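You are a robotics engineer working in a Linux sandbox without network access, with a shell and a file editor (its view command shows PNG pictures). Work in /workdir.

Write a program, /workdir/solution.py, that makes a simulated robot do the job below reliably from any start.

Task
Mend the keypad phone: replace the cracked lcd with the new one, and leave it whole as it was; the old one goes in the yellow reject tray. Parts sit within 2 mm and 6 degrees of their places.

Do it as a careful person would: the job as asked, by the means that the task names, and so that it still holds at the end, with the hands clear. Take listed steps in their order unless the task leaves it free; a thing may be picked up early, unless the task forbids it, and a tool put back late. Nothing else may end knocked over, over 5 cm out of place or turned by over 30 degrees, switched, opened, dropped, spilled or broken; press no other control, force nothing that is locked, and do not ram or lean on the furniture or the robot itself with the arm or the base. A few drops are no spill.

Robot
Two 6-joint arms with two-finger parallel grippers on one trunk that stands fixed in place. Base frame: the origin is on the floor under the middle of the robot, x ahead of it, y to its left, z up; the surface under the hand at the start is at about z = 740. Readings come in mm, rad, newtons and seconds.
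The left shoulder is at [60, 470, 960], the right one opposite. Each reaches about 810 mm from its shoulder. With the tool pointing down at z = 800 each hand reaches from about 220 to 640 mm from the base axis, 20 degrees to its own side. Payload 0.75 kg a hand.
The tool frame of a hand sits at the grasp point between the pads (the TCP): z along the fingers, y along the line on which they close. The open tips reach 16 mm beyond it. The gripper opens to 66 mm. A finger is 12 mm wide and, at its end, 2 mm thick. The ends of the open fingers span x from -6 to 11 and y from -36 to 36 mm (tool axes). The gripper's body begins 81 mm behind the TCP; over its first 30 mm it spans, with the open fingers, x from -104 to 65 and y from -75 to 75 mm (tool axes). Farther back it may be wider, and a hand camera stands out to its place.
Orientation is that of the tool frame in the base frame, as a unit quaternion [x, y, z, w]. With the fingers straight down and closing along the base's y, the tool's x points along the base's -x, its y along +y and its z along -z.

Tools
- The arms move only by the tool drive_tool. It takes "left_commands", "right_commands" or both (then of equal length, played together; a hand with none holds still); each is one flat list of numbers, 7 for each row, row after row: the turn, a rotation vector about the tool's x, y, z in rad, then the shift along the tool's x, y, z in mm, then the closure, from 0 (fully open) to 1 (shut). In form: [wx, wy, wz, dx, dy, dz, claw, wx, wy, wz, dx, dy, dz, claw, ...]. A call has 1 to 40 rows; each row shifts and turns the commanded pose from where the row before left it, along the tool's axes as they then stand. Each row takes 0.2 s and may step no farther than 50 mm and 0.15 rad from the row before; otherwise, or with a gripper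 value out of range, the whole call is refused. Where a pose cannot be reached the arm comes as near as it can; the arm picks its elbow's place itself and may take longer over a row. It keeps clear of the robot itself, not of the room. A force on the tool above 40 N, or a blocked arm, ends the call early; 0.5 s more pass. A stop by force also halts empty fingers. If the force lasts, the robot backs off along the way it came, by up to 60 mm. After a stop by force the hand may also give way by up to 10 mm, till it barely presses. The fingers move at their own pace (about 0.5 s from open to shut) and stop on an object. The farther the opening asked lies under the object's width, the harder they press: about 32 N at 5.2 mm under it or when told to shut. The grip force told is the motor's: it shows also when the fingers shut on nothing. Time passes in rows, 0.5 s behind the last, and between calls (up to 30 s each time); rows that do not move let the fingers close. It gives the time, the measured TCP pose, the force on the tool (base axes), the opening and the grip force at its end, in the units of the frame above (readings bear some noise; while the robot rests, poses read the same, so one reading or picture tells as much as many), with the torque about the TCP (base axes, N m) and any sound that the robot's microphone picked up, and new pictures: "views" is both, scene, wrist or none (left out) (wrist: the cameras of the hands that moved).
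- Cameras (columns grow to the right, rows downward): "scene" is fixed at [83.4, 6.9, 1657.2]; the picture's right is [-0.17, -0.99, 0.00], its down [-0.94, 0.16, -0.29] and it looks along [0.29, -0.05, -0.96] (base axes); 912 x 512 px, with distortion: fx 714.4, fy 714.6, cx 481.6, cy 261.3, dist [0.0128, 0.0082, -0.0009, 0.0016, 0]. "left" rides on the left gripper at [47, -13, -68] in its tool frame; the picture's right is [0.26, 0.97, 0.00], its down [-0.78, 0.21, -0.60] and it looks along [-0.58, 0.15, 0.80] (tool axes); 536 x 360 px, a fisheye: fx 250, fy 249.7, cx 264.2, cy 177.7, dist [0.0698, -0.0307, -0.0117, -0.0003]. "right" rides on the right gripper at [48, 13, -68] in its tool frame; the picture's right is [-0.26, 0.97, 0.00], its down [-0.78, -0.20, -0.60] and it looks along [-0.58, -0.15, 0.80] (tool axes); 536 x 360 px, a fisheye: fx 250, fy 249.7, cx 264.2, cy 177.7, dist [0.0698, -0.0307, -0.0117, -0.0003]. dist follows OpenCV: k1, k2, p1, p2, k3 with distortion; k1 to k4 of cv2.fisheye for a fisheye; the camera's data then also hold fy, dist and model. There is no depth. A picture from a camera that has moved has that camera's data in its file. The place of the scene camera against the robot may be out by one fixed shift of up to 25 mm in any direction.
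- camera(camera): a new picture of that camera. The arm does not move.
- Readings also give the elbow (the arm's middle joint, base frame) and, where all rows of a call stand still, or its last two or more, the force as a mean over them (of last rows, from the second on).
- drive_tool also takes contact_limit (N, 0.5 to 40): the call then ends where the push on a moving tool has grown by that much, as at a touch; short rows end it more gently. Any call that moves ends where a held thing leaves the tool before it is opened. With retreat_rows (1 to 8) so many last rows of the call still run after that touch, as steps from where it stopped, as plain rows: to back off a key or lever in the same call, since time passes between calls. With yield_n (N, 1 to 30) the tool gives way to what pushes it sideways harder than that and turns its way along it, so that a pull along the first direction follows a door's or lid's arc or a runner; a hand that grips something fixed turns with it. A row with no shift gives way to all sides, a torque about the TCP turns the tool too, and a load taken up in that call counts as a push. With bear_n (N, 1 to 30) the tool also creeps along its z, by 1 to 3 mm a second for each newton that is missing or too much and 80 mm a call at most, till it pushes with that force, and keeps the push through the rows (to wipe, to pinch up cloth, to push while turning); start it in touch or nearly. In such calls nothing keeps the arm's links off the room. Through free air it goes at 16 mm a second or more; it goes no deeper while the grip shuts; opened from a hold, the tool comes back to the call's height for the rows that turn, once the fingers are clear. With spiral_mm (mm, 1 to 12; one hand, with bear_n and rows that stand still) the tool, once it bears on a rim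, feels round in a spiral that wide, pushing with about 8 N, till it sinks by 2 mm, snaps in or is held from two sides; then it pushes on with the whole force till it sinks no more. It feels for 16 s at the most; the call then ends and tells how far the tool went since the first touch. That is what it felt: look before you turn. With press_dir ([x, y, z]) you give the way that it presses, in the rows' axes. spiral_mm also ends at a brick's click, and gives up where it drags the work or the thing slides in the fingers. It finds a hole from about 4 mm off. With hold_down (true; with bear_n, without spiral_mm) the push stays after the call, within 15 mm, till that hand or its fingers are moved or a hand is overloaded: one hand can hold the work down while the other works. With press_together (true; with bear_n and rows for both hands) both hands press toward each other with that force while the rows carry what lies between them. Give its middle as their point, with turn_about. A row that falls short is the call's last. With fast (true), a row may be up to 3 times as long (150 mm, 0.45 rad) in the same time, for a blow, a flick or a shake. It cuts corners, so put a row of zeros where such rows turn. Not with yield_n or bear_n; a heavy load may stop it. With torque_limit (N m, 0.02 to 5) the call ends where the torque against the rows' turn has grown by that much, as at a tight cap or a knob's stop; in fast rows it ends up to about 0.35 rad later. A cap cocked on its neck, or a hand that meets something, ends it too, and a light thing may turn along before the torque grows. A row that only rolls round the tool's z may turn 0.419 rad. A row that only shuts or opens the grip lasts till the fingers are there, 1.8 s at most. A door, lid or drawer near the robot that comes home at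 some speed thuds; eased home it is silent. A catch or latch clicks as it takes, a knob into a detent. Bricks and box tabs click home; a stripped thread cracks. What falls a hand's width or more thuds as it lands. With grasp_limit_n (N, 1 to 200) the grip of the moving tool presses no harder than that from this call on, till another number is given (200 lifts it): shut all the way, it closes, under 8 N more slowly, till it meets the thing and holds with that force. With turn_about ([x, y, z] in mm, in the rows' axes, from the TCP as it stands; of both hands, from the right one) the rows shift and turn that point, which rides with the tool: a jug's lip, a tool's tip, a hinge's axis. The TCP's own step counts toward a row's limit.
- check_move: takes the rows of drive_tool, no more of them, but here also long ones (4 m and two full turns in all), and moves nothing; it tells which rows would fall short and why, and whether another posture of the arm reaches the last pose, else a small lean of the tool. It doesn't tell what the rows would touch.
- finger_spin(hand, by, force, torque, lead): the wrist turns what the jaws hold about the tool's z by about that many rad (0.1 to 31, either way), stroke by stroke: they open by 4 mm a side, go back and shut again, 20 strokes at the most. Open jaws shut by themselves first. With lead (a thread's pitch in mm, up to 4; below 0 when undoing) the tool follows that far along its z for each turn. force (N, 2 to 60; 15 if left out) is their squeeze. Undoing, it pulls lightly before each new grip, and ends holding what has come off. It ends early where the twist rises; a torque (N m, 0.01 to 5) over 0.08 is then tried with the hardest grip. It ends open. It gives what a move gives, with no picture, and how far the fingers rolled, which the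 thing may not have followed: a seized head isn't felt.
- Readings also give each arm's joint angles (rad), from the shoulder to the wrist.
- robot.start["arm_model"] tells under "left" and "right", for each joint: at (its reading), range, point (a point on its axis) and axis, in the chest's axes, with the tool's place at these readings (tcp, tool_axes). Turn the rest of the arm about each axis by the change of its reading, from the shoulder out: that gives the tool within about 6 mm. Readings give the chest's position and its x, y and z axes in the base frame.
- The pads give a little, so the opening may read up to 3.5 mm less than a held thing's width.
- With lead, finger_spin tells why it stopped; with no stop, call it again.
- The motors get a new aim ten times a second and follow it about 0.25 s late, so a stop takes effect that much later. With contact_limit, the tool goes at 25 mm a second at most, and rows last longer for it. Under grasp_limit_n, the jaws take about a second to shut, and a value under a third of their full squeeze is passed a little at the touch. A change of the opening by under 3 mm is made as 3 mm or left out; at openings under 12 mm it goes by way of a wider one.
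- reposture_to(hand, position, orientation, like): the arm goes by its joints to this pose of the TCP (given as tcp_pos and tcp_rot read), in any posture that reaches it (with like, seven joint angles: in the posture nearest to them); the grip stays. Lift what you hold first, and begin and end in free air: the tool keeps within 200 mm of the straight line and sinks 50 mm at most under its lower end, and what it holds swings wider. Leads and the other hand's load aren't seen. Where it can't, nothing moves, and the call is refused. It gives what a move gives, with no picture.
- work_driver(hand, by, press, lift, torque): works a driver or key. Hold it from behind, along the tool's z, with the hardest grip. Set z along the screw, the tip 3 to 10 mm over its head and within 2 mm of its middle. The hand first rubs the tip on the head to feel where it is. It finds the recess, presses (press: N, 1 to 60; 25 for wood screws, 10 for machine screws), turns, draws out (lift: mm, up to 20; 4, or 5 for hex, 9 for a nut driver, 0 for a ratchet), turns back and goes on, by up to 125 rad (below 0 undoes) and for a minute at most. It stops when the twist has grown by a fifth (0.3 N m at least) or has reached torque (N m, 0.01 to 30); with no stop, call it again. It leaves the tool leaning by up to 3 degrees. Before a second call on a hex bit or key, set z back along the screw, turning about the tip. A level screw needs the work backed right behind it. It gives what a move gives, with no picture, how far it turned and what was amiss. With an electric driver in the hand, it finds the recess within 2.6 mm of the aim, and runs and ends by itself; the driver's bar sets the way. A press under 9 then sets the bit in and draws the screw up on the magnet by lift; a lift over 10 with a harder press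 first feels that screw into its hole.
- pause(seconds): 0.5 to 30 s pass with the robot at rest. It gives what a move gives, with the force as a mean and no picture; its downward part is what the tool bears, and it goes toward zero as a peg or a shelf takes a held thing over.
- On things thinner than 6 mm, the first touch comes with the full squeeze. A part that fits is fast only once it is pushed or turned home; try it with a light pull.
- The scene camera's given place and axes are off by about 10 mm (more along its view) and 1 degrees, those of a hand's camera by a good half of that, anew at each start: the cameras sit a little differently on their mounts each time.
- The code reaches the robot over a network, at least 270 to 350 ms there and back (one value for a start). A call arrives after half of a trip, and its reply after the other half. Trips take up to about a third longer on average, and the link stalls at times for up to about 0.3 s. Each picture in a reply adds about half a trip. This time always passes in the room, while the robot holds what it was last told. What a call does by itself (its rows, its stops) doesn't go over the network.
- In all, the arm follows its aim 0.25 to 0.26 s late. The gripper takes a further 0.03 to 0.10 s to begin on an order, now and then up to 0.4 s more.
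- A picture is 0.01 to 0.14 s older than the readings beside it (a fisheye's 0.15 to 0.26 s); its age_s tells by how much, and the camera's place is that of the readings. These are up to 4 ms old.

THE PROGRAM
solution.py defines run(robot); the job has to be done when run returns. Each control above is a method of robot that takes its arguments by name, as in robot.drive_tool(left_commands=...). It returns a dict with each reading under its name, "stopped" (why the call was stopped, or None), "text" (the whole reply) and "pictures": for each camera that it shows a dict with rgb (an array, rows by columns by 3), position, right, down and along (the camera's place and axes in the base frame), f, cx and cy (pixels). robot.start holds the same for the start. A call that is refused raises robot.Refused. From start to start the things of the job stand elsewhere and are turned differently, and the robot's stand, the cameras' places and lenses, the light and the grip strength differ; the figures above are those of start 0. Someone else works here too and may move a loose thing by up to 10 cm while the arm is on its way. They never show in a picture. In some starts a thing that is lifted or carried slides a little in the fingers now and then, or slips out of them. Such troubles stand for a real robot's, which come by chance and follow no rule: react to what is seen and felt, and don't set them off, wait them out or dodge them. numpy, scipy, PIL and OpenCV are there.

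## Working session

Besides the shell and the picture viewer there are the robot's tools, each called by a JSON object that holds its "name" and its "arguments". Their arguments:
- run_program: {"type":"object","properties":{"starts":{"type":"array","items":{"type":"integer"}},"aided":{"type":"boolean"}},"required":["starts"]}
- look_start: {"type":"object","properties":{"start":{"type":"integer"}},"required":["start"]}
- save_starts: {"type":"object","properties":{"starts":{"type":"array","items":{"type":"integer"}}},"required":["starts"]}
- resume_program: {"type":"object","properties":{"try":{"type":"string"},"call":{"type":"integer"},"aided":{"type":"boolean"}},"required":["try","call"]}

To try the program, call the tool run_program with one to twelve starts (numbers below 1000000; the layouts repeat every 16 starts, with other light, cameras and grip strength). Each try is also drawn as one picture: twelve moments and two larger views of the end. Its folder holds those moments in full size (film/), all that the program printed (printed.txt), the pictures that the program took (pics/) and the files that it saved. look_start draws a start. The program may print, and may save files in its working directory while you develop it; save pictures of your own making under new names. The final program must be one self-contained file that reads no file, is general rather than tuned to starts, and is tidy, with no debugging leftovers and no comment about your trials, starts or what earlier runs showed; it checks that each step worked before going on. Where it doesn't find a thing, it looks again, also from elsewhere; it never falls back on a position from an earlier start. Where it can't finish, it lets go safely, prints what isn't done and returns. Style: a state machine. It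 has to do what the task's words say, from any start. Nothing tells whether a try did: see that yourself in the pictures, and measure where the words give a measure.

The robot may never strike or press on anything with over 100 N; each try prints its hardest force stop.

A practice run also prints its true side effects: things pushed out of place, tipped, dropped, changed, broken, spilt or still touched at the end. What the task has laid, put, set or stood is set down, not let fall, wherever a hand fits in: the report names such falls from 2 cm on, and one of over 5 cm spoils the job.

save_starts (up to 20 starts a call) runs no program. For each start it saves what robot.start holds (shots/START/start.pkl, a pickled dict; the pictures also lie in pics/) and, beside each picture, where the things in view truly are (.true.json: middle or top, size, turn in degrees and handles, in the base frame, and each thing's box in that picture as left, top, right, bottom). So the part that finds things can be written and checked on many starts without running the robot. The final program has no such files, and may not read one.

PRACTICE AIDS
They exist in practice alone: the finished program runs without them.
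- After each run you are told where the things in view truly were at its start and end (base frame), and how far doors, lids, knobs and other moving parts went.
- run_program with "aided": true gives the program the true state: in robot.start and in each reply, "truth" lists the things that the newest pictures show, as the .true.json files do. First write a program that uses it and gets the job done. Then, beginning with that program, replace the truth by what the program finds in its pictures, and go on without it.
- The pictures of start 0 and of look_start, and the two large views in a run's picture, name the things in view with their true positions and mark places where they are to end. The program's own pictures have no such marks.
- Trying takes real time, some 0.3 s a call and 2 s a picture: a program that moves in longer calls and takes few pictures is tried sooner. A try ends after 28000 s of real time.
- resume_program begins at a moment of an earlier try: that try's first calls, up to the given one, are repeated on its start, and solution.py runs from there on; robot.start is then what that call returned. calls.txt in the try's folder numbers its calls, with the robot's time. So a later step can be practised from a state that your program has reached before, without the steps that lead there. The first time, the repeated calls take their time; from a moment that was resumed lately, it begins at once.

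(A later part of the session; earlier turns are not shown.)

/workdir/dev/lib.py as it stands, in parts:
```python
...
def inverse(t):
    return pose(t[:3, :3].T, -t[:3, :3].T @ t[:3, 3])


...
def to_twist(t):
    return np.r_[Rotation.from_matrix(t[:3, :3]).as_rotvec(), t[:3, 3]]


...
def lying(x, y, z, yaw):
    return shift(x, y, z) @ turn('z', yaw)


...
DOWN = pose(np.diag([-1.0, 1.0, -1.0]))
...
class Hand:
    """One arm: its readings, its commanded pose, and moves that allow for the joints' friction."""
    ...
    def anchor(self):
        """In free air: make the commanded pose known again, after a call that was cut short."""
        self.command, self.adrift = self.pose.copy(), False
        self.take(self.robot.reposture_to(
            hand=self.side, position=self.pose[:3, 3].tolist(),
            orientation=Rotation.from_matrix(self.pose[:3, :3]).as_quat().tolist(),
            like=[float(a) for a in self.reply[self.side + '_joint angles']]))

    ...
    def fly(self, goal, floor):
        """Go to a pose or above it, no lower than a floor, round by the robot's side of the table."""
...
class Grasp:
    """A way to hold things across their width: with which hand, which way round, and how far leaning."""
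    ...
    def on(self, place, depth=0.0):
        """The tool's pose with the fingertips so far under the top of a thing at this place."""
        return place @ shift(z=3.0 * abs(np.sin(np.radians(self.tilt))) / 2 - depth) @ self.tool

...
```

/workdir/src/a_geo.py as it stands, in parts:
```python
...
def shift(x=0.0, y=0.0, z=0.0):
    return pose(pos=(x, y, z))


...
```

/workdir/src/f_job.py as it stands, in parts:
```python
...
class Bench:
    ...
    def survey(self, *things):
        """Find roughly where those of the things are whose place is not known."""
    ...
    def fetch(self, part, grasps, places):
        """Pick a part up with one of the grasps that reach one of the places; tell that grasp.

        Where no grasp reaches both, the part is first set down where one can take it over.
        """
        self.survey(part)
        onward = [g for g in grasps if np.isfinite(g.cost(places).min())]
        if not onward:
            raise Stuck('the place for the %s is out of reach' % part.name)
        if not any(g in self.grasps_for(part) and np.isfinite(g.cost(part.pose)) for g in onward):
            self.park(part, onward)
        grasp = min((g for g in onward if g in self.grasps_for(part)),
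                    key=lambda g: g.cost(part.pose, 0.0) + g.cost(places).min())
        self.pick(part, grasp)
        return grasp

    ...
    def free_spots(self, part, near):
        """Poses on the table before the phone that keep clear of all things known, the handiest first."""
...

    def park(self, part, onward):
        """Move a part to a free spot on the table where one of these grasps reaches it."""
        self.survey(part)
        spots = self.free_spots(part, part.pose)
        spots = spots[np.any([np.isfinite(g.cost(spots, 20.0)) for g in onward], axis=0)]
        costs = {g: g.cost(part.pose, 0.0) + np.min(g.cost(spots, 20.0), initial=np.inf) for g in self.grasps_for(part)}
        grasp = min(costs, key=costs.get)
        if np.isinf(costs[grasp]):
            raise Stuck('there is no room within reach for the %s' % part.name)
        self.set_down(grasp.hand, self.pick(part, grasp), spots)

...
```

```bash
        for _ in range(36):
            miss, load = gap(goal, hand.pose), hand.load()
            off = np.hypot(miss[3], miss[4])
            if hand.has_heard('snap') or load > part.push or miss[5] > 3.0:
                return
            if load > want - 1.5 and (off < 0.45 or miss[5] > -0.7):
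                want += 2.5
            step = miss * [0.3, 0.3, 0.7, 1.0, 1.0, 0.0]
            step[3:5] *= min(1.2, 1.2 / (off + 1e-6))
            step[5] = np.clip(0.35 * (load - want), -1.0, 0.6)
            hand.drive([moved(hand.command, step)], still=1)

    def put_in(self, hand):
        """Put the held part in its seat and let go."""
        part = hand.part
        hand.land(raised(self.carry(hand, part.seat), 14.0))
        self.check_hold(hand)
        for _ in range(3):
            goal = part.seat @ inverse(hand.hold)
            hand.heard.clear()
            hand.land(raised(goal, 12.0))
            hand.sink(raised(goal, 3.0))
            self.press_home(hand, goal)
            self.check_hold(hand)
            part.pose = hand.pose @ hand.hold
            if hand.has_heard('snap') or self.is_seated(part):
                break
            hand.lift(14.0)
            self.check_hold(hand)
        else:
            raise Mishap('the %s does not go into its seat' % part.name)
        hand.let_go()
        self.sight(part, hand)

    def is_seated(self, part):
        off = inverse(part.seat) @ part.pose
        return np.hypot(*off[:2, 3]) < 1.6 and off[2, 3] < 1.2 and abs(yaw_of(off)) < 3.0 and lean_of(off) < 3.0

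    def is_in_tray(self, part):
        local = apply(inverse(self.tray.pose) @ part.pose, part.hull())
        return (np.abs(local[:, :2]) < (self.tray.length / 2, self.tray.width / 2)).all() and local[:, 2].min() < -10.0


# -------------------------------------------------------------------- the job

class State(Enum):
    PREPARE = 'get the hands ready'
    FIND = 'find the phone, the new LCD and the tray'
    FASCIA_OFF = 'take the fascia off'
    MAT_OFF = 'take the key mat off'
    REJECT_LCD = 'put the cracked LCD in the tray'
    FIT_LCD = 'fit the new LCD'
    FIT_MAT = 'fit the key mat'
    FIT_FASCIA = 'fit the fascia'
    DONE = 'done'


class Job(Bench):
    """One method for each state; it does that step and tells the next state."""

    def prepare(self):
        for hand in self.hands:
            hand.anchor()
            if hand.calibrate().share < 0.6:
                self.aside(hand, *LOOKOUTS[1])
                raise Mishap('the fingers do not show well')
        return State.FIND

    def find(self):
        self.survey(self.fascia, self.new, self.tray)
        self.view(self.fascia)
        self.phone = self.fascia.pose
        places = [self.phone @ shift(x) for x in (-27.0, 27.0)]
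        self.phone_grasp = min(self.grasps, key=lambda g: g.cost(places).max())
        if np.isinf(self.phone_grasp.cost(places).max()):
            raise Stuck('the phone is out of reach')
        return State.FASCIA_OFF

    def fascia_off(self):
        self.park(self.fascia, [self.phone_grasp])
        self.phone = self.fascia.seat
        return State.MAT_OFF

    def mat_off(self):
        if self.mat.seat is None:
            self.mat.pose = self.phone @ shift(27.0, 0.0, 1.0)
        self.park(self.mat, [self.phone_grasp])
        return State.REJECT_LCD

    def tray_places(self):
        floor = self.tray.pose @ shift(z=4.0 + self.cracked.height - self.tray.height)
        return np.array([floor @ turn('z', yaw) @ shift(-7.0) for yaw in range(0, 360, 15)])

    def reject_lcd(self):
        part = self.cracked
        if part.seat is None:
            part.pose = self.phone @ shift(-27.0, 0.0, -1.5)
        self.view(self.tray)
        grasp = self.fetch(part, self.grasps, self.tray_places())
        for _ in range(4):
            places = self.tray_places()
            if np.isinf(grasp.cost(places, 0.0).min()):
                raise Mishap('the tray has moved out of reach')
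            goal = self.carry(grasp.hand, places[grasp.cost(places, 0.0).argmin()])
            if self.sight(self.tray, grasp.hand) < 8.0:
                break
        else:
            raise Mishap('the tray keeps moving')
        self.lower(grasp.hand, goal)
        if not self.is_in_tray(part):
            raise Mishap('the cracked LCD is not in the tray')
        return State.FIT_LCD

    def fit(self, part):
        self.fetch(part, [self.phone_grasp], [part.seat])
        self.put_in(self.phone_grasp.hand)
        if not self.is_seated(part):
            raise Mishap('the %s does not lie in its seat' % part.name)

    def fit_lcd(self):
        self.new.seat = self.cracked.seat
        self.fit(self.new)
        return State.FIT_MAT

    def fit_mat(self):
        self.fit(self.mat)
        return State.FIT_FASCIA

    def fit_fascia(self):
        self.fit(self.fascia)
        return State.DONE

    def recover(self):
        """After a mishap: get the hands free of what they touch, and set down what they hold."""
        for hand in self.hands:
            if hand.adrift:
                hand.anchor()
            if hand.pose[2, 3] < CARRY_HEIGHT + 10.0:
                hand.lift(25.0)
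            if hand.part:
                hand.part.pose = None
                self.set_down(hand, hand.look(), self.free_spots(hand.part, hand.pose))

    def withdraw(self):
        for hand in self.hands:
            self.rest(hand)


def run(robot):
    job, state, mishaps, shaken = Job(robot), State.PREPARE, Counter(), False
    while state is not State.DONE and mishaps[state] <= 6:
        try:
            if shaken:
                job.recover()
                shaken = False
            state = getattr(job, state.name.lower())()
        except Mishap as mishap:
            print('While trying to %s: %s.' % (state.value, mishap))
            mishaps[state] += 1
            shaken = True
        except Stuck as stuck:
            print('Cannot %s: %s.' % (state.value, stuck))
            break
    job.withdraw()
    steps = list(State)
    left = [step.value for step in steps[steps.index(state):-1]]
    print('Not done: %s.' % '; '.join(left) if left else 'The phone is mended.')
E
python3 - <<'E'
s=open('/workdir/src/e_hand.py').read()
s=s.replace('''    def look(self):''','''    def let_go(self):
        """Open without dragging the part, and rise off it."""
        part, self.part = self.part, None
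        part.pose = self.pose @ self.hold
        self.ease()
        self.set_opening(min(part.width + 11.0, FULL_OPENING))
        self.lift(20.0)

    def has_heard(self, sound):
        return any(sound in line for line in self.heard)

    def look(self):''')
s=s.replace("        self.trail, self.weight = np.zeros(6), 2.5\n","        self.trail, self.weight, self.deeper = np.zeros(6), 2.5, 0.0\n")
open('/workdir/src/e_hand.py','w').write(s)
E
cat > dev/trace.py <<'E'


# ===== development trace (not in the final program)
import pickle as _pk, time as _time, functools as _ft, traceback as _tb
np.set_printoptions(precision=2, suppress=True, linewidth=200)
_LOG=open('log.txt','w'); _REC=[]; _D=[0]; _N=[0]; _T0=_time.time(); WALL=2400; _LAST={}; _JOB=[None]; _TRUTH={}
def log(*a): print('%4d'%_N[0],' '*_D[0],*a,file=_LOG); _LOG.flush()
def f1(v): return '['+' '.join(f'{a:.1f}' for a in v)+']'
def pp(t): return 'None' if t is None else f1(t[:3,3])+f' yaw {yaw_of(t):.1f} rp '+f1(np.degrees([np.arcsin(t[2,1]),-np.arcsin(t[2,0])]))
def gg(a,b):
    g=gap(a,b); return f1(g[3:])+f1(np.degrees(g[:3]))
def extra(o):
    return [l for l in o['text'].split('\n') if not l.startswith(('time','left_','right_','chest','left joints','right joints')) and l.strip()]
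def tt(name):
    t=_TRUTH.get(name.lower().replace('tray','reject tray')); return '' if t is None else f"TRUE {t.get('centre')} y{t.get('yaw')} t{t.get('tilt')} {t.get('foot_top_z')}"
class _Proxy:
    def __init__(s,r): s.r=r; s.start=r.start; s.Refused=r.Refused
    def __getattr__(s,n):
        def f(**k):
            if _time.time()-_T0>WALL: raise SystemExit('watchdog')
            o=getattr(s.r,n)(**k); _N[0]+=1
            if o.get('pictures'):
                _TRUTH.clear()
                for t in o.get('truth',[]) or []: _TRUTH[t['name']]=t
            if n=='camera': _REC.append(dict(n=_N[0],tag='scene',data=o['pictures']['scene'],pose=None,fits=[]))
            if n!='camera' and (o.get('stopped') or extra(o)): log('!!',o.get('stopped') or '',extra(o))
            return o
        return f
def _wrap(cls,name,before=None,after=None):
    f0=getattr(cls,name)
    def f(self,*a,**k):
        if before: before(self,*a,**k)
        _D[0]+=1
        try: r=f0(self,*a,**k)
        finally: _D[0]-=1
        if after: after(self,r,*a,**k)
        return r
    setattr(cls,name,f)
def _hs(h): return f"{h.side[0]} {f1(h.pose[:3,3])} F{f1(h.wrench[3:])} op {h.opening}"
def _look(h,r): _REC.append(dict(n=_N[0],tag='',side=h.side,data=h.reply['pictures'][h.side],pose=h.pose,mount=h.mount,opening=h.opening,truth=dict(_TRUTH),fits=[],hold=h.hold if h.part else None,part=h.part and h.part.name))
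_wrap(Hand,'look',after=_look)
def _agr(t,r,p,f):
    if _REC: _REC[-1]['fits'].append((t.name,f.pose,f.share,f.count,r))
    _LAST.setdefault('f',[]).append('%.2f/%d%s'%(f.share,f.count,'' if r else 'x'))
_wrap(Thing,'agrees',after=_agr)
def _fs(): return ' '.join(_LAST.pop('f',[]))
_wrap(Hand,'fly',after=lambda h,r,g,fl: log('fly',_hs(h),'goal',f1(g[:3,3]),'floor %.0f'%fl,'strain',f1(h.strain(h.pose))))
_wrap(Hand,'land',after=lambda h,r,g: log('land',_hs(h),'miss',gg(g,h.pose),'trail',f1(h.trail[3:])))
_wrap(Hand,'sink',after=lambda h,r,g,**k: log('sink',r,_hs(h),'miss',gg(g,h.pose),'load %.1f'%h.load()))
_wrap(Hand,'touch_down',after=lambda h,r,m: log('touch',r,_hs(h),'part',pp(h.pose@h.hold),'load %.1f'%h.load()))
_wrap(Hand,'lift',before=lambda h,*a,**k:_LAST.update(p=h.pose),after=lambda h,r,*a,**k: log('lift',_hs(h),'by',gg(h.pose,_LAST['p'])))
_wrap(Hand,'set_opening',after=lambda h,r,w: log('open',w,_hs(h),h.grip) if w<1 else None)
_wrap(Hand,'calibrate',after=lambda h,r: log('calibrate',h.side,'%.2f'%r.share,f1(h.mount[:3,3])))
_wrap(Bench,'survey',after=lambda b,r,*t: log('survey',_fs(),*[x.name+pp(x.pose) for x in t]) if 'f' in _LAST else None)
def _sight(b,r,t,h,**k):
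    _REC[-1]['tag']=t.name; s=getattr(t,'seat',None)
    log('SIGHT',t.name,_fs(),'off %.1f'%r,pp(t.pose),'tips',f1(apply(inverse(t.pose)@h.pose,TIP)),('seat '+pp(inverse(s)@t.pose)) if s is not None and apart(s,t.pose)<15 else '',tt(t.name))
_wrap(Bench,'sight',after=_sight)
def _hold(b,r,h):
    _REC[-1]['tag']='hold '+h.part.name; s=h.part.seat; P=h.pose@h.hold
    log('HOLD',h.part.name,_fs(),pp(h.grasp.tool@h.hold),('seat '+pp(inverse(s)@P)) if apart(s,P)<15 else '',tt(h.part.name))
_wrap(Bench,'check_hold',after=_hold)
_wrap(Bench,'pick',before=lambda b,p,g: log('PICK',p.name,g.hand.side,'tilt',g.tilt,'strain',f1(g.hand.strain(g.on(p.pose)))))
_wrap(Bench,'lower',before=lambda b,h,g: log('LOWER',h.part.name,pp(g@h.hold)))
_wrap(Bench,'press_home',before=lambda b,h,g:_LAST.update(press=(h,g)),after=lambda b,r,h,g:_LAST.pop('press'))
def _drv(h,r,*a,**k):
    if 'press' in _LAST and h.part: log('  .',pp(inverse(h.part.seat)@h.pose@h.hold),'load %.1f'%h.load(),'F',f1(h.wrench[3:]),'op',h.opening)
_wrap(Hand,'drive',after=_drv)
def _dump(j,name):
    r=j.robot; j.robot=None
    for h in j.hands: h.robot=None; h._r,h.reply=h.reply,{k:v for k,v in h.reply.items() if k not in('pictures','truth')}
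    try:
        idx={id(g):i for i,g in enumerate(j.grasps)}
        _pk.dump(dict(hands=[{k:v for k,v in vars(h).items() if k not in('part','grasp','_r')} for h in j.hands],things=[(t.pose,getattr(t,'seat',None)) for t in j.things],phone=j.phone,pg=idx.get(id(j.phone_grasp)),state=name),open('state%d.pkl'%_N[0],'wb'))
    finally:
        j.robot=r
        for h in j.hands: h.robot=r; h.reply=h._r
def _st(n):
    def f(j):
        _LAST.pop('press',None); log('=====',n,'t',max(h.reply['time'] for h in j.hands),'wall %.0f'%(_time.time()-_T0),'cpu %.0f'%_time.process_time()); _dump(j,n); _pk.dump(_REC,open('rec.pkl','wb'))
    return f
for _s in list(State)[:-1]: _wrap(Job,_s.name.lower(),before=_st(_s.name.lower()))
_wrap(Job,'recover',before=_st('recover')); _wrap(Job,'withdraw',before=_st('withdraw'))
_mi=Mishap.__init__
def _mis(self,*a): log('MISHAP',*a,_fs()); _mi(self,*a)
Mishap.__init__=_mis
_run=run; RESUME=None
def run(robot):
    global Job
    robot=_Proxy(robot)
    if RESUME:
        S=_pk.load(open(RESUME,'rb')); _N[0]=int(re.findall(r'state(\d+)',RESUME)[0]); real=robot.start
        robot.start=dict(_pk.load(open('/workdir/shots/0/start.pkl','rb'))); i0=Job.__init__
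        def init(j,r):
            i0(j,r)
            for h,d in zip(j.hands,S['hands']): vars(h).update(d); h.robot=r
            for t,(p,s) in zip(j.things,S['things']): t.pose=p; t.seat=s
            j.phone=S['phone']; j.phone_grasp=None if S['pg'] is None else j.grasps[S['pg']]
        Job.__init__=init; Job.prepare=lambda j: State[S['state'].upper()]
    try: _run(robot)
    except Exception: log(_tb.format_exc()); raise
    finally: _pk.dump(_REC,open('rec.pkl','wb')); log('end wall %.0f'%(_time.time()-_T0))
E
cat > mk.sh <<'E'
#!/bin/bash
# ./mk.sh            traced build;  ./mk.sh final   plain build;  ./mk.sh <state.pkl>   traced build that resumes
cd /workdir; cat src/[a-z]_*.py > dev/lib.py
if [ "$1" = final ]; then cp dev/lib.py solution.py; else cat dev/lib.py dev/trace.py > solution.py; [ -n "$1" ] && echo "RESUME='$1'" >> solution.py; fi
python3 -m py_compile solution.py
E
./mk.sh; cd dev; cat > t29.py <<'E'
from t23 import *
class R: start=pickle.load(open('/workdir/shots/0/start.pkl','rb'))
for s in range(16):
    j=Job(R); j.fascia.pose=j.phone=true(s,'fascia')
    L={0:(496,260,-78,366,-208),1:(278,168,-66,351,-85),2:(397,142,-53,320,-284),3:(333,344,-120,373,-145),4:(352,119,-58,425,-213),5:(359,332,-56,543,-161),6:(333,262,-126,346,-138),7:(345,238,-110,383,-204),8:(320,155,-97,345,-155),9:(323,258,-74,342,-118),10:(567,301,-102,424,-85),11:(346,152,-105,439,-255),12:(500,164,-95,521,7),13:(398,161,-92,327,-244),14:(374,217,-112,493,-56),15:(364,53,-105,376,-258)}[s]
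    j.new.pose=lying(*L[:2],757,L[2]); T=true(s,'reject tray'); j.tray.pose=T if T is not None else lying(*L[3:],762,-90)
    places=[j.phone@shift(x) for x in(-27,27)]; j.phone_grasp=min(j.grasps,key=lambda g:g.cost(places).max())
    out=[f"{s} {f1(j.phone[:2,3])} {j.phone_grasp.hand.side[0]}{j.phone_grasp.tilt}"]
    def pick(part,g):
        out.append(f'{part.name[:3]}:{g.hand.side[0]}{g.tilt}'); g.hand.part=part; g.hand.grasp=g
        if part.seat is None: part.seat=part.pose
    def sd(h,p,spots):
        spots=spots[np.isfinite(h.grasp.cost(spots,20))]; h.part.pose=spots[0]; out.append(f'->({spots[0][0,3]:.0f},{spots[0][1,3]:.0f},{yaw_of(spots[0]):.0f})#{len(spots)}')
    j.pick=pick; j.set_down=sd; t0=time.time()
    try:
        j.fascia_off(); j.mat_off(); j.cracked.pose=j.phone@shift(-27); j.fetch(j.cracked,j.grasps,j.tray_places()); j.cracked.pose=j.tray.pose; j.new.seat=j.cracked.seat
        for p in(j.new,j.mat,j.fascia): j.fetch(p,[j.phone_grasp],[p.seat])
    except Stuck as e: out.append('STUCK '+str(e))
    print(*out,'%.1f'%(time.time()-t0))
E
python3 t29.py
```

```text
0 [376.0 30.0] l0 fas:l0 ->(286,30,-90)#762 key:l0 ->(206,0,-90)#526 cra:l0 ->(286,150,-90)#42 cra:r-24 new:l0 key:l0 fas:l0 0.1
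1 [376.0 80.0] l0 fas:l0 ->(246,15,-90)#197 key:l0 ->(316,285,-90)#166 cra:l0 ->(236,270,-90)#71 cra:l-16 new:l0 key:l0 fas:l0 0.1
2 [376.0 -20.0] r-4 fas:r-4 ->(286,-15,-90)#376 key:r-4 ->(286,-135,-90)#199 cra:r-4 new:l0 ->(206,75,-90)#26 new:r-4 key:r-4 fas:r-4 0.1
3 [376.0 130.0] l0 fas:l0 ->(286,135,-90)#506 key:l0 ->(286,15,-90)#291 cra:l0 ->(206,150,-90)#68 cra:r-20 new:l0 key:l0 fas:l0 0.1
4 [426.0 -20.0] r-12 fas:r-12 ->(336,-30,-90)#450 key:r-12 ->(296,-150,-90)#369 cra:r-12 new:l0 ->(256,75,-90)#31 new:r-12 key:r-12 fas:r-12 0.2
5 [426.0 80.0] l0 fas:l0 ->(336,75,-90)#410 key:l0 ->(336,195,-90)#207 cra:l0 ->(256,105,-90)#54 cra:r-12 new:l0 key:l0 fas:l0 0.2
6 [376.0 30.0] l0 fas:l0 ->(286,30,-90)#373 key:l0 ->(206,0,-90)#240 cra:l0 ->(286,150,-90)#222 cra:r-24 new:l0 key:l0 fas:l0 0.3
7 [426.0 30.0] l-12 fas:l-12 ->(336,30,-90)#295 key:l-12 ->(256,0,-90)#103 cra:l-12 ->(256,75,-90)#26 cra:r-4 new:l-12 key:l-12 fas:l-12 0.2
8 [376.0 30.0] l0 fas:l0 ->(286,15,-90)#350 key:l0 ->(206,0,-90)#316 cra:l0 ->(206,75,-90)#301 cra:r0 new:l0 key:l0 fas:l0 0.2
9 [376.0 80.0] l0 fas:l0 ->(286,75,-90)#301 key:l0 ->(206,60,-90)#171 cra:l0 ->(236,195,-90)#142 cra:l-24 new:l0 key:l0 fas:l0 0.1
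10 [476.0 80.0] l-8 fas:l-8 ->(386,75,-90)#582 key:l-8 ->(386,195,-90)#413 cra:l-8 ->(306,105,-90)#242 cra:r-16 new:l-8 key:l-8 fas:l-8 0.3
11 [426.0 -20.0] r-12 fas:r-12 ->(336,-15,-90)#512 key:r-12 ->(336,-135,-90)#415 cra:r-12 new:l0 ->(256,60,-90)#21 new:r-12 key:r-12 fas:r-12 0.2
12 [426.0 -70.0] r0 fas:r0 ->(336,-75,-90)#689 key:r0 ->(336,-195,-90)#435 cra:r0 ->(256,-45,-90)#254 cra:l-24 new:l0 ->(276,45,-90)#38 new:r0 key:r0 fas:r0 0.2
13 [376.0 -70.0] r0 fas:r0 ->(286,-75,-90)#318 key:r0 ->(206,-90,-90)#175 cra:r0 new:l0 ->(276,45,-90)#54 new:r0 key:r0 fas:r0 0.1
14 [376.0 -20.0] r-4 fas:r-4 ->(286,-15,-90)#792 key:r-4 ->(286,-135,-90)#561 cra:r-4 ->(206,0,-90)#388 cra:r-12 new:l0 ->(206,75,-90)#26 new:r-4 key:r-4 fas:r-4 0.2
15 [426.0 -70.0] r0 fas:r0 ->(336,-90,-90)#169 key:r0 ->(256,-90,-90)#119 cra:r0 new:l0 ->(256,45,-90)#17 new:r0 key:r0 fas:r0 0.1
```

```bash
cd /workdir; python3 - <<'E'
s=open('src/f_job.py').read()
s=s.replace("            self.park(part, onward)\n","            self.park(part, onward, shift(self.phone[0, 3] - 120.0, 0.0))\n")
s=s.replace('''    def park(self, part, onward):
        """Move a part to a free spot on the table where one of these grasps reaches it."""
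        self.survey(part)
        spots = self.free_spots(part, part.pose)
''','''    def park(self, part, onward, near):
        """Move a part to a free spot near a pose, where one of these grasps reaches it."""
        self.survey(part)
        spots = self.free_spots(part, near)
''')
s=s.replace("self.park(self.fascia, [self.phone_grasp])","self.put_aside(self.fascia)").replace("self.park(self.mat, [self.phone_grasp])","self.put_aside(self.mat)")
s=s.replace('''    def fascia_off(self):''','''    def put_aside(self, part):
        """Park a part on the working hand's side, leaving the middle free for passing things over."""
        side = np.sign(self.phone_grasp.hand.shoulder[1])
        self.park(part, [self.phone_grasp], shift(self.phone[0, 3] - 90.0, side * 190.0))

    def fascia_off(self):''')
open('src/f_job.py','w').write(s)
E
./mk.sh; cd dev; python3 t29.py
```

```text
0 [376.0 30.0] l0 fas:l0 ->(286,195,-90)#762 key:l0 ->(206,195,-90)#378 cra:l0 ->(256,0,-90)#271 cra:r0 new:l0 key:l0 fas:l0 0.3
1 [376.0 80.0] l0 fas:l0 ->(286,315,-90)#197 key:l0 ->(196,255,-90)#210 cra:l0 ->(256,0,-90)#203 cra:r0 new:l0 key:l0 fas:l0 0.2
2 [376.0 -20.0] r-4 fas:r-4 ->(286,-135,-90)#376 key:r-4 ->(206,-195,-90)#253 cra:r-4 new:l0 ->(256,0,-90)#187 new:r-4 key:r-4 fas:r-4 0.2
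3 [376.0 130.0] l0 fas:l0 ->(286,195,-90)#506 key:l0 ->(206,195,-90)#345 cra:l0 ->(256,0,-90)#291 cra:r0 new:l0 key:l0 fas:l0 0.1
4 [426.0 -20.0] r-12 fas:r-12 ->(296,-180,-90)#450 key:r-12 ->(336,-300,-90)#274 cra:r-12 new:l0 ->(306,0,-90)#152 new:r-12 key:r-12 fas:r-12 0.1
5 [426.0 80.0] l0 fas:l0 ->(336,180,-90)#410 key:l0 ->(256,195,-90)#260 cra:l0 ->(306,0,-90)#211 cra:r-4 new:l0 key:l0 fas:l0 0.1
6 [376.0 30.0] l0 fas:l0 ->(256,135,-90)#373 key:l0 ->(216,255,-90)#212 cra:l0 ->(256,0,-90)#139 cra:r0 new:l0 key:l0 fas:l0 0.1
7 [426.0 30.0] l-12 fas:l-12 ->(296,105,-90)#295 key:l-12 ->(246,270,-90)#138 cra:l-12 ->(306,-15,-90)#110 cra:r0 new:l-12 key:l-12 fas:l-12 0.1
8 [376.0 30.0] l0 fas:l0 ->(216,195,-90)#350 key:l0 ->(296,270,-90)#323 cra:l0 ->(256,0,-90)#249 cra:r0 new:l0 key:l0 fas:l0 0.1
9 [376.0 80.0] l0 fas:l0 ->(226,165,-90)#301 key:l0 ->(216,285,-90)#187 cra:l0 ->(256,0,-90)#159 cra:r0 new:l0 key:l0 fas:l0 0.2
10 [476.0 80.0] l-8 fas:l-8 ->(386,195,-90)#582 key:l-8 ->(306,195,-90)#274 cra:l-8 ->(356,15,-90)#246 cra:r0 new:l-8 key:l-8 fas:l-8 0.2
11 [426.0 -20.0] r-12 fas:r-12 ->(306,-195,-90)#512 key:r-12 ->(336,-75,-90)#298 cra:r-12 new:l0 ->(306,0,-90)#130 new:r-12 key:r-12 fas:r-12 0.1
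12 [426.0 -70.0] r0 fas:r0 ->(336,-195,-90)#689 key:r0 ->(256,-195,-90)#341 cra:r0 ->(306,0,-90)#309 cra:l-24 new:l0 ->(306,0,-90)#150 new:r0 key:r0 fas:r0 0.2
13 [376.0 -70.0] r0 fas:r0 ->(206,-195,-90)#318 key:r0 ->(286,-135,-90)#280 cra:r0 new:l0 ->(256,0,-90)#219 new:r0 key:r0 fas:r0 0.1
14 [376.0 -20.0] r-4 fas:r-4 ->(286,-195,-90)#792 key:r-4 ->(206,-195,-90)#399 cra:r-4 ->(256,0,-90)#367 cra:r-12 new:l0 ->(256,0,-90)#245 new:r-4 key:r-4 fas:r-4 0.2
15 [426.0 -70.0] r0 fas:r0 ->(306,-120,-90)#169 key:r0 ->(256,-240,-90)#79 cra:r0 new:l0 ->(256,0,-90)#19 new:r0 key:r0 fas:r0 0.1
```

{"name": "run_program", "arguments": {"starts": [0,13], "aided": true}}

```text
start 0: the program crashed; ended at 143 s after 82 calls; force stops 0; side effects: none; picture: runs/028_start0/film.png
truly, at the start (base frame, mm): key mat middle [376.0, 4.0, 772.0], turned -90.0 degrees; keypad phone body middle [376.0, 30.0, 764.0], turned -90.0 degrees; new lcd middle [496.0, 260.0, 754.0], turned -78.0 degrees; fascia middle [376.0, 30.0, 770.0], turned -90.0 degrees; cracked lcd middle [376.0, 50.0, 770.0], turned -90.0 degrees; yellow reject tray top [366.0, -208.0, 744.0], turned -65.0 degrees; reject tray middle [366.0, -208.0, 751.0], turned -65.0 degrees; keypad leaflet middle [577.0, -61.0, 873.0], turned -94.0 degrees; spares board middle [494.0, 267.0, 746.0], turned -78.0 degrees
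truly, at the end (base frame, mm): key mat middle [200.0, 21.0, 744.0], turned -92.0 degrees; keypad phone body middle [376.0, 30.0, 764.0], turned -90.0 degrees; new lcd middle [496.0, 260.0, 754.0], turned -78.0 degrees; fascia middle [274.0, 199.0, 743.0], turned -90.0 degrees; cracked lcd middle [376.0, 50.0, 770.0], turned -90.0 degrees; yellow reject tray top [366.0, -208.0, 744.0], turned -65.0 degrees; reject tray middle [366.0, -208.0, 751.0], turned -65.0 degrees; black test lead middle [268.0, -520.0, 742.0]; black test plug middle [395.0, -470.0, 745.0], turned -90.0 degrees; black test plug middle [395.0, -570.0, 745.0], turned -90.0 degrees; keypad leaflet middle [577.0, -61.0, 873.0], turned -94.0 degrees; supply switch middle [536.0, -553.0, 817.0], slid to 0.0 (shut 0.0, open 14.0); spares board middle [494.0, 267.0, 746.0], turned -78.0 degrees
truly, parts that move: supply switch slides from 0 (shut) to 14 (open) mm: 0 at the start, 0 to 0 on the way, 0 at the end
While trying to take the key mat off: the key mat slipped out of the fingers.
While trying to take the key mat off: the left arm was stopped on its way.
While trying to take the key mat off: the left arm was stopped on its way.
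Traceback (most recent call last):
  File "solution.py", line 1299, in run
    try: _run(robot)
         ~~~~^^^^^^^
  File "solution.py", line 1186, in run
    job.recover()
    ~~~~~~~~~~~^^
  File "solution.py", line 1233, in f
    try: r=f0(self,*a,**k)
           ~~^^^^^^^^^^^^^
  File "solution.py", line 1169, in recover
    hand.anchor()
    ~~~~~~~~~~~^^
  File "solution.py", line 645, in anchor
    self.take(self.robot.reposture_to(
              ~~~~~~~~~~~~~~~~~~~~~~~^
  File "solution.py", line 1220, in f
    o=getattr(s.r,n)(**k); _N[0]+=1
Refused: it found no way there; nothing moved

start 13: the program crashed; ended at 72 s after 38 calls; force stops 0; side effects: kp fascia is still touched; picture: runs/028_start13/film.png
truly, at the start (base frame, mm): key mat middle [376.0, -97.0, 772.0], turned -90.0 degrees; keypad phone body middle [376.0, -70.0, 764.0], turned -90.0 degrees; new lcd middle [398.0, 161.0, 754.0], turned -92.0 degrees; fascia middle [376.0, -70.0, 770.0], turned -90.0 degrees; cracked lcd middle [376.0, -50.0, 770.0], turned -90.0 degrees; yellow reject tray top [327.0, -244.0, 744.0], turned -83.0 degrees; spares board middle [399.0, 168.0, 746.0], turned -92.0 degrees; reject tray middle [327.0, -244.0, 751.0], turned -83.0 degrees; keypad leaflet middle [669.0, -82.0, 873.0], turned -105.0 degrees
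truly, at the end (base frame, mm): key mat middle [376.0, -97.0, 772.0], turned -90.0 degrees; keypad phone body middle [376.0, -70.0, 764.0], turned -90.0 degrees; new lcd middle [398.0, 161.0, 754.0], turned -92.0 degrees; fascia middle [217.0, -186.0, 805.0], turned -90.0 degrees; cracked lcd middle [376.0, -50.0, 770.0], turned -90.0 degrees; yellow reject tray top [327.0, -244.0, 744.0], turned -83.0 degrees; reject tray middle [327.0, -244.0, 751.0], turned -83.0 degrees; spares board middle [399.0, 168.0, 746.0], turned -92.0 degrees
While trying to take the fascia off: the right arm was stopped on its way.
Traceback (most recent call last):
  File "solution.py", line 1299, in run
    try: _run(robot)
         ~~~~^^^^^^^
  File "solution.py", line 1186, in run
    job.recover()
    ~~~~~~~~~~~^^
  File "solution.py", line 1233, in f
    try: r=f0(self,*a,**k)
           ~~^^^^^^^^^^^^^
  File "solution.py", line 1169, in recover
    hand.anchor()
    ~~~~~~~~~~~^^
  File "solution.py", line 645, in anchor
    self.take(self.robot.reposture_to(
              ~~~~~~~~~~~~~~~~~~~~~~~^
  File "solution.py", line 1220, in f
    o=getattr(s.r,n)(**k); _N[0]+=1
Refused: it found no way there; nothing moved
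```

```bash
cd /workdir; grep -v '^ *File\|^    [ a-z~^]' runs/028_start0/log.txt | cut -c1-330; echo; tail -32 runs/028_start13/log.txt | head -14| cut -c1-400
```

```text
   0  ===== prepare t 0.0 wall 0 cpu 1
   5   calibrate left 0.91 [46.5 -17.2 -66.3]
  10   calibrate right 0.99 [45.9 9.4 -61.2]
  10  ===== find t 15.4 wall 7 cpu 2
  11    fly l [231.5 429.4 1028.7] F[3.3 -2.1 1.6] op 66.0 goal [230.0 430.0 1030.0] floor 844 strain [322.2 13.4]
  12    fly r [228.6 -428.7 1025.8] F[3.4 1.5 1.8] op 66.0 goal [230.0 -430.0 1030.0] floor 844 strain [318.4 -13.9]
  13   survey 0.98/275 0.75/101 1.00/108 fascia[347.4 25.2 774.0] yaw -89.3 rp [0.0 -0.0] new LCD[461.7 258.7 757.0] yaw -79.1 rp [0.0 -0.0] tray[340.3 -209.8 762.0] yaw 116.0 rp [0.0 -0.0]
  14   fly l [346.8 25.5 871.7] F[-5.5 8.9 -0.6] op 66.0 goal [347.4 21.6 880.0] floor 834 strain [544.2 -31.8]
  15   land l [347.7 23.5 856.9] F[0.9 -0.3 2.0] op 66.0 miss [-0.3 -1.9 3.1][-0.6 -0.3 -0.3] trail [-0.3 -1.9 3.1]
  16   SIGHT fascia 0.21/59x 0.94/266 off 27.3 [373.3 27.5 775.5] yaw -88.0 rp [-0.3 -0.6] tips [-0.1 -26.2 64.9]  TRUE [376.0, 30.0, 770.0] y-90.0 t0 [767.0, 774.0]
  17   fly l [371.8 26.0 876.3] F[-5.6 8.7 -1.1] op 66.0 goal [373.4 23.9 881.5] floor 834 strain [555.5 -33.4]
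  18   land l [372.8 24.3 860.3] F[0.3 -1.3 3.0] op 66.0 miss [0.6 -0.4 1.2][0.1 -0.1 0.2] trail [0.4 -2.3 4.3]
  19   SIGHT fascia 0.98/265 0.98/265 off 0.7 [373.6 26.9 775.6] yaw -88.1 rp [-0.4 -0.6] tips [-0.4 -1.4 68.3]  TRUE [376.0, 30.0, 770.0] y-90.0 t0 [767.0, 774.0]
  19  ===== fascia_off t 39.4 wall 21 cpu 6
  19   PICK fascia left tilt 0 strain [545.6 -33.5]
  20    fly l [372.0 25.5 870.1] F[-3.2 4.6 -1.9] op 66.0 goal [373.7 23.3 881.6] floor 834 strain [557.1 -33.3]
  21    land l [373.4 23.3 861.2] F[1.1 -1.0 1.1] op 66.0 miss [0.3 -0.0 0.4][0.1 -0.1 0.1] trail [0.6 -2.3 4.7]
  22    SIGHT fascia 0.98/263 0.98/263 off 0.1 [373.6 26.8 775.6] yaw -88.1 rp [-0.3 -0.7] tips [0.6 -0.8 69.1]  TRUE [376.0, 30.0, 770.0] y-90.0 t0 [767.0, 774.0]
  24    land l [371.9 23.1 805.3] F[0.1 -1.7 2.7] op 60.0 miss [1.9 0.3 -0.7][-0.1 0.2 0.1] trail [2.5 -2.0 4.0]
  25    SIGHT fascia 0.99/264 off 0.3 [373.8 27.1 775.6] yaw -88.1 rp [-0.5 -0.7] tips [0.6 -2.3 13.2]  TRUE [376.0, 30.0, 770.0] y-90.0 t0 [767.0, 774.0]
  26    land l [374.8 23.1 795.6] F[0.3 -1.0 2.5] op 60.0 miss [-0.8 0.6 0.5][0.1 -0.2 -0.3] trail [1.7 -1.4 4.5]
  30    sink True l [373.7 24.6 787.1] F[-0.5 1.1 2.0] op 60.0 miss [0.3 -0.9 -0.0][-0.1 -0.2 -0.3] load -0.5
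  31    SIGHT fascia 0.98/259 off 0.4 [373.9 27.3 775.4] yaw -88.0 rp [-0.4 -0.9] tips [-0.9 -0.6 -4.6]  TRUE [376.0, 30.0, 770.0] y-90.0 t0 [767.0, 774.0]
  32    open 0.0 l [374.1 24.9 786.7] F[-3.1 3.5 2.8] op 48.9 32.6
  33      !!  ['heard: pop']
  33    lift l [373.2 26.4 800.6] F[1.3 -1.6 -5.0] op 48.9 by [-0.9 1.5 13.9][0.6 0.3 -0.0]
  34    HOLD fascia 0.96/256 [1.1 0.0 4.5] yaw -0.2 rp [0.7 -0.0] seat [-1.2 -0.9 14.2] yaw -0.1 rp [-0.0 0.9] TRUE [375.0, 31.0, 785.0] y-90.0 t1 [781.0, 789.0]
  35   fly l [274.6 194.3 817.8] F[3.8 -5.1 -2.6] op 48.9 goal [273.8 192.5 758.5] floor 823 strain [359.7 -36.3]
  35   LOWER fascia [273.6 195.0 747.0] yaw -88.1 rp [-0.4 -0.0]
  36    land l [275.3 192.6 775.0] F[1.3 -1.0 2.9] op 48.9 miss [-1.5 -0.1 -2.5][0.2 0.3 0.1] trail [0.3 -1.5 2.0]
  41    sink True l [273.5 192.8 763.2] F[0.2 -0.3 2.1] op 48.9 miss [0.3 -0.3 0.3][0.1 0.2 0.3] load -0.8
  45    touch True l [273.3 192.8 758.6] F[-2.6 2.8 11.3] op 48.9 part [273.1 195.3 747.1] yaw -88.2 rp [-0.2 0.0] load 8.4
  48    lift l [272.4 192.1 780.6] F[0.4 -0.3 -4.7] op 60.9 by [-0.1 -0.2 21.8][-0.2 -0.2 0.0]
  49    SIGHT fascia 1.00/265 off 0.8 [272.7 195.3 747.3] yaw -88.2 rp [0.0 -0.6] tips [0.0 -0.6 17.6]  TRUE [274.0, 199.0, 743.0] y-90.0 t0 [740.0, 747.0]
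  49  ===== mat_off t 86.8 wall 43 cpu 8
  49   PICK key mat left tilt 0 strain [567.3 -32.0]
  50    fly l [375.1 -1.7 875.3] F[-7.0 10.5 -1.0] op 60.9 goal [375.0 -3.3 882.9] floor 834 strain [581.4 -31.6]
  52    land l [374.5 -2.7 858.5] F[1.7 -2.5 2.4] op 65.7 miss [0.5 -0.6 4.4][-0.5 -0.3 -0.3] trail [0.8 -2.1 6.3]
  53    SIGHT key mat 0.93/182 0.94/184 0.31/61x 0.44/86x off 2.8 [373.3 0.4 774.6] yaw -88.2 rp [-1.3 -0.5] tips [-0.2 -0.6 67.6]  TRUE [376.0, 4.0, 772.0] y-90.0 t0 [768.0, 775.0]
  55    land l [372.9 -4.0 804.7] F[0.5 -1.8 2.8] op 47.7 miss [0.9 1.0 -1.1][0.1 0.3 0.6] trail [1.6 -1.1 5.2]
  56    SIGHT key mat 0.97/191 off 1.2 [373.7 0.9 775.5] yaw -88.4 rp [-1.3 -1.0] tips [1.4 -1.5 12.7]  TRUE [376.0, 4.0, 772.0] y-90.0 t0 [768.0, 775.0]
  57    land l [374.6 -2.4 797.7] F[1.2 -0.8 1.5] op 47.7 miss [-0.5 -0.1 0.2][-0.0 -0.2 -0.0] trail [1.1 -1.2 5.4]
  62    sink True l [374.3 -2.2 788.7] F[1.1 -1.7 2.4] op 47.7 miss [-0.2 -0.3 0.2][-0.0 -0.4 -0.0] load 0.9
  63    SIGHT key mat 0.91/179 off 0.2 [373.8 0.9 775.7] yaw -88.4 rp [-1.2 -1.1] tips [-0.5 -0.1 -3.6]  TRUE [376.0, 4.0, 772.0] y-90.0 t0 [768.0, 775.0]
  64    lift l [373.6 -0.6 796.4] F[0.2 -0.4 -4.1] op 47.7 by [-0.6 1.5 8.3][0.6 0.3 0.1]
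  65    land l [374.4 -2.0 795.8] F[1.9 -3.3 2.6] op 47.7 miss [-0.2 -0.4 2.2][-0.0 -0.1 -0.0] trail [0.9 -1.6 7.6]
  68    sink True l [373.6 -0.8 789.6] F[-5.8 8.5 1.5] op 47.7 miss [0.6 -1.6 -0.6][-0.2 -0.3 -0.2] load -1.1
  69    SIGHT key mat 0.93/183 off 0.4 [374.0 0.7 775.8] yaw -88.3 rp [-1.2 -1.6] tips [-1.8 -0.8 -2.3]  TRUE [376.0, 4.0, 772.0] y-90.0 t0 [768.0, 775.0]
  70    open 0.0 l [374.3 -1.2 789.8] F[-4.9 8.3 1.9] op 33.9 31.8
  71    lift l [373.4 0.1 804.2] F[1.0 -2.5 -4.1] op 33.9 by [-0.9 1.3 14.4][0.2 0.1 -0.0]
  72    HOLD key mat 0.92/181 [1.6 0.2 2.6] yaw -0.0 rp [0.7 -0.5] seat [-0.5 -0.9 15.7] yaw 0.1 rp [0.4 0.3] TRUE [375.0, 4.0, 787.0] y-90.0 t0 [783.0, 791.0]
  73     !! stopped in row 8 (left hand): the held thing left the tool; the commanded pose is now the measured one ["left hand out of reach, approached as far as the arm can: row 7 (row 7: the arm would meet the robot's body; short by 10.0 mm and 0.0 rad)", 'stopped in row 8 (left hand): the held thing left the tool; the command
  73     MISHAP the key mat slipped out of the fingers 
  73  ===== recover t 129.9 wall 60 cpu 10
  75   lift l [204.5 6.1 837.3] F[1.1 -0.9 -4.6] op 0.0 by [0.5 2.8 26.0][0.5 -0.2 0.5]
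  75  ===== mat_off t 133.4 wall 61 cpu 10
  75   PICK key mat left tilt 0 strain [492.2 -15.7]
  76    fly l [203.9 4.6 843.2] F[2.6 -7.8 -1.7] op 0.0 goal [204.0 1.1 853.2] floor 834 strain [498.5 -14.9]
  78      !!  ["left hand out of reach, approached as far as the arm can: row 3 (row 3: the arm would meet the robot's body; short by 12.0 mm and 0.0 rad)"]
  78      MISHAP the left arm was stopped on its way 
  78  ===== recover t 138.4 wall 63 cpu 10
  79   !! stopped (left hand): the arm was blocked (hand on the robot's body); the commanded pose is now the measured one ['stops so far: 1', "stopped (left hand): the arm was blocked (hand on the robot's body); the commanded pose is now the measured one"]
  79  ===== mat_off t 139.4 wall 63 cpu 10
  79   PICK key mat left tilt 0 strain [492.2 -15.7]
  80      !!  ['stops so far: 1']
  80    fly l [207.4 4.0 848.3] F[1.3 -0.6 -4.0] op 66.0 goal [204.0 1.1 853.2] floor 834 strain [498.7 -15.1]
  81      !!  ["left hand out of reach, approached as far as the arm can: row 3 (row 3: the arm would meet the robot's body; short by 4.0 mm and 0.0 rad)", 'stops so far: 1']
  81      MISHAP the left arm was stopped on its way 
  81  ===== recover t 142.1 wall 64 cpu 10
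  81  Traceback (most recent call last):
Refused: it found no way there; nothing moved

  81  end wall 64

  37  Traceback (most recent call last):
  File "solution.py", line 1299, in run
    try: _run(robot)
         ~~~~^^^^^^^
  File "solution.py", line 1186, in run
    job.recover()
    ~~~~~~~~~~~^^
  File "solution.py", line 1233, in f
    try: r=f0(self,*a,**k)
           ~~^^^^^^^^^^^^^
  File "solution.py", line 1169, in recover
    hand.anchor()
    ~~~~~~~~~~~^^
  File "solution.py", line 645, in anchor
```

```bash
cd /workdir; cat dev/lib.py > solution.py; cat >> solution.py <<'E'
def run(robot):
    f=open('log.txt','w')
    for side,s in(('left',1),('right',-1)):
        h=Hand(robot,side); h.anchor()
        if s<0: pass
        else:
            r=Hand(robot,'right'); r.anchor(); r.fly(shift(230,-430,1030)@DOWN,900)
        for yaw in(-90,0,-140):
          for z in (745,830,900):
            out=[]
            for y in(-60,60,190,330):
                g=Grasp(h,0 if s>0 else 180,0); lo,hi=120,320
                for _ in range(5):
                    x=(lo+hi)/2; yy=yaw if s>0 else -180-yaw
                    T=g.on(lying(x,s*y,z,yy))
                    o=robot.check_move(**{side+'_commands':[float(v) for v in to_twist(inverse(h.command)@T)]+[0.0]})
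                    if 'body' in o['text'] or 'itself' in o['text']: lo=x; why=o['text']
                    else: hi=x
                out.append(round(hi))
            print(side,yaw,z,out,file=f); f.flush()
        print(why,file=f)
        break
E
```

```text
(no output)
```

{"name": "run_program", "arguments": {"starts": [0,10], "aided": true}}

```text
start 0: the program ran to its end; ended at 70 s after 183 calls; force stops 0; side effects: none; picture: runs/029_start0/film.png
truly, at the start (base frame, mm): key mat middle [376.0, 4.0, 772.0], turned -90.0 degrees; keypad phone body middle [376.0, 30.0, 764.0], turned -90.0 degrees; new lcd middle [496.0, 260.0, 754.0], turned -78.0 degrees; fascia middle [376.0, 30.0, 770.0], turned -90.0 degrees; cracked lcd middle [376.0, 50.0, 770.0], turned -90.0 degrees; yellow reject tray top [366.0, -208.0, 744.0], turned -65.0 degrees; reject tray middle [366.0, -208.0, 751.0], turned -65.0 degrees; keypad leaflet middle [577.0, -61.0, 873.0], turned -94.0 degrees; spares board middle [494.0, 267.0, 746.0], turned -78.0 degrees
truly, at the end (base frame, mm): key mat middle [376.0, 4.0, 772.0], turned -90.0 degrees; keypad phone body middle [376.0, 30.0, 764.0], turned -90.0 degrees; new lcd middle [496.0, 260.0, 754.0], turned -78.0 degrees; fascia middle [376.0, 30.0, 770.0], turned -90.0 degrees; cracked lcd middle [376.0, 50.0, 770.0], turned -90.0 degrees; yellow reject tray top [366.0, -208.0, 744.0], turned -65.0 degrees; black test lead middle [268.0, -520.0, 742.0]; black test plug middle [395.0, -470.0, 745.0], turned -90.0 degrees; black test plug middle [395.0, -570.0, 745.0], turned -90.0 degrees; spares board middle [494.0, 267.0, 746.0], turned -78.0 degrees; reject tray middle [366.0,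 -208.0, 751.0], turned -65.0 degrees; supply switch middle [536.0, -553.0, 817.0], slid to 0.0 (shut 0.0, open 14.0); keypad leaflet middle [577.0, -61.0, 873.0], turned -94.0 degrees
truly, parts that move: supply switch slides from 0 (shut) to 14 (open) mm: 0 at the start, 0 to 0 on the way, 0 at the end

start 10: the program ran to its end; ended at 68 s after 183 calls; force stops 0; side effects: none; picture: runs/029_start10/film.png
truly, at the start (base frame, mm): key mat middle [476.0, 53.0, 772.0], turned -90.0 degrees; keypad phone body middle [476.0, 80.0, 764.0], turned -90.0 degrees; new lcd middle [567.0, 301.0, 754.0], turned -102.0 degrees; fascia middle [476.0, 80.0, 770.0], turned -90.0 degrees; cracked lcd middle [476.0, 100.0, 770.0], turned -90.0 degrees; yellow reject tray top [424.0, -85.0, 744.0], turned -58.0 degrees; reject tray middle [424.0, -85.0, 751.0], turned -58.0 degrees; spares board middle [568.0, 308.0, 746.0], turned -102.0 degrees; keypad leaflet middle [769.0, 161.0, 873.0], turned -78.0 degrees; black test plug middle [495.0, -420.0, 745.0], turned -90.0 degrees
truly, at the end (base frame, mm): key mat middle [476.0, 53.0, 772.0], turned -90.0 degrees; keypad phone body middle [476.0, 80.0, 764.0], turned -90.0 degrees; new lcd middle [567.0, 301.0, 754.0], turned -102.0 degrees; fascia middle [476.0, 80.0, 770.0], turned -90.0 degrees; cracked lcd middle [476.0, 100.0, 770.0], turned -90.0 degrees; yellow reject tray top [424.0, -85.0, 744.0], turned -58.0 degrees; spares board middle [568.0, 308.0, 746.0], turned -102.0 degrees; black test lead middle [368.0, -470.0, 742.0]; keypad leaflet middle [769.0, 161.0, 873.0], turned -78.0 degrees; black test plug middle [495.0, -420.0, 745.0], turned -90.0 degrees; black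 test plug middle [495.0, -520.0, 745.0], turned -90.0 degrees; reject tray middle [424.0, -85.0, 751.0], turned -58.0 degrees
```

```bash
cd /workdir; cat runs/029_start*/log.txt | cut -c1-500; grep '!!' runs/028_start13/log.txt | cut -c1-300; grep -B3 -A3 MISHAP runs/028_start13/log.txt | cut -c1-200
```

```text
left -90 745 [251, 251, 251, 251]
left -90 830 [214, 214, 214, 214]
left -90 900 [126, 126, 126, 126]
left 0 745 [232, 232, 232, 232]
left 0 830 [182, 189, 189, 182]
left 0 900 [126, 126, 126, 126]
left -140 745 [239, 239, 239, 239]
left -140 830 [208, 208, 208, 208]
left -140 900 [126, 126, 126, 126]
left hand would fall short: row 1 (row 1: the arm would meet the robot's body; short by 8.0 mm and 0.07 rad; no clear posture reaches the last pose from here; it does with the tool turned by [0.192, 0.175, 0.0] rad about the base axes)
left -90 745 [258, 251, 251, 251]
left -90 830 [214, 214, 214, 214]
left -90 900 [126, 126, 126, 126]
left 0 745 [232, 232, 232, 232]
left 0 830 [189, 182, 182, 182]
left 0 900 [126, 126, 126, 126]
left -140 745 [239, 239, 239, 239]
left -140 830 [208, 208, 208, 208]
left -140 900 [126, 126, 126, 126]
left hand would fall short: row 1 (row 1: the arm would meet the robot's body; short by 6.0 mm and 0.052 rad; no clear posture reaches the last pose from here; it does with the tool turned by [0.192, 0.175, 0.0] rad about the base axes)
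  34      !!  ['heard: pop']
  37      !!  ["right hand out of reach, approached as far as the arm can: row 1 (row 1: the arm would meet the robot's body; short by 15.0 mm and 0.0 rad)"]
  36   fly r [216.5 -189.0 821.5] F[3.4 6.3 -2.6] op 48.8 goal [216.7 -190.2 757.7] floor 822 strain [327.3 29.2]
  36   LOWER fascia [216.9 -195.0 747.0] yaw -89.6 rp [0.2 -0.3]
  37      !!  ["right hand out of reach, approached as far as the arm can: row 1 (row 1: the arm would meet the robot's body; short by 15.0 mm and 0.0 rad)"]
  37      MISHAP the right arm was stopped on its way 
  37  ===== recover t 71.5 wall 37 cpu 7
  37  Traceback (most recent call last):
  File "solution.py", line 1299, in run
```

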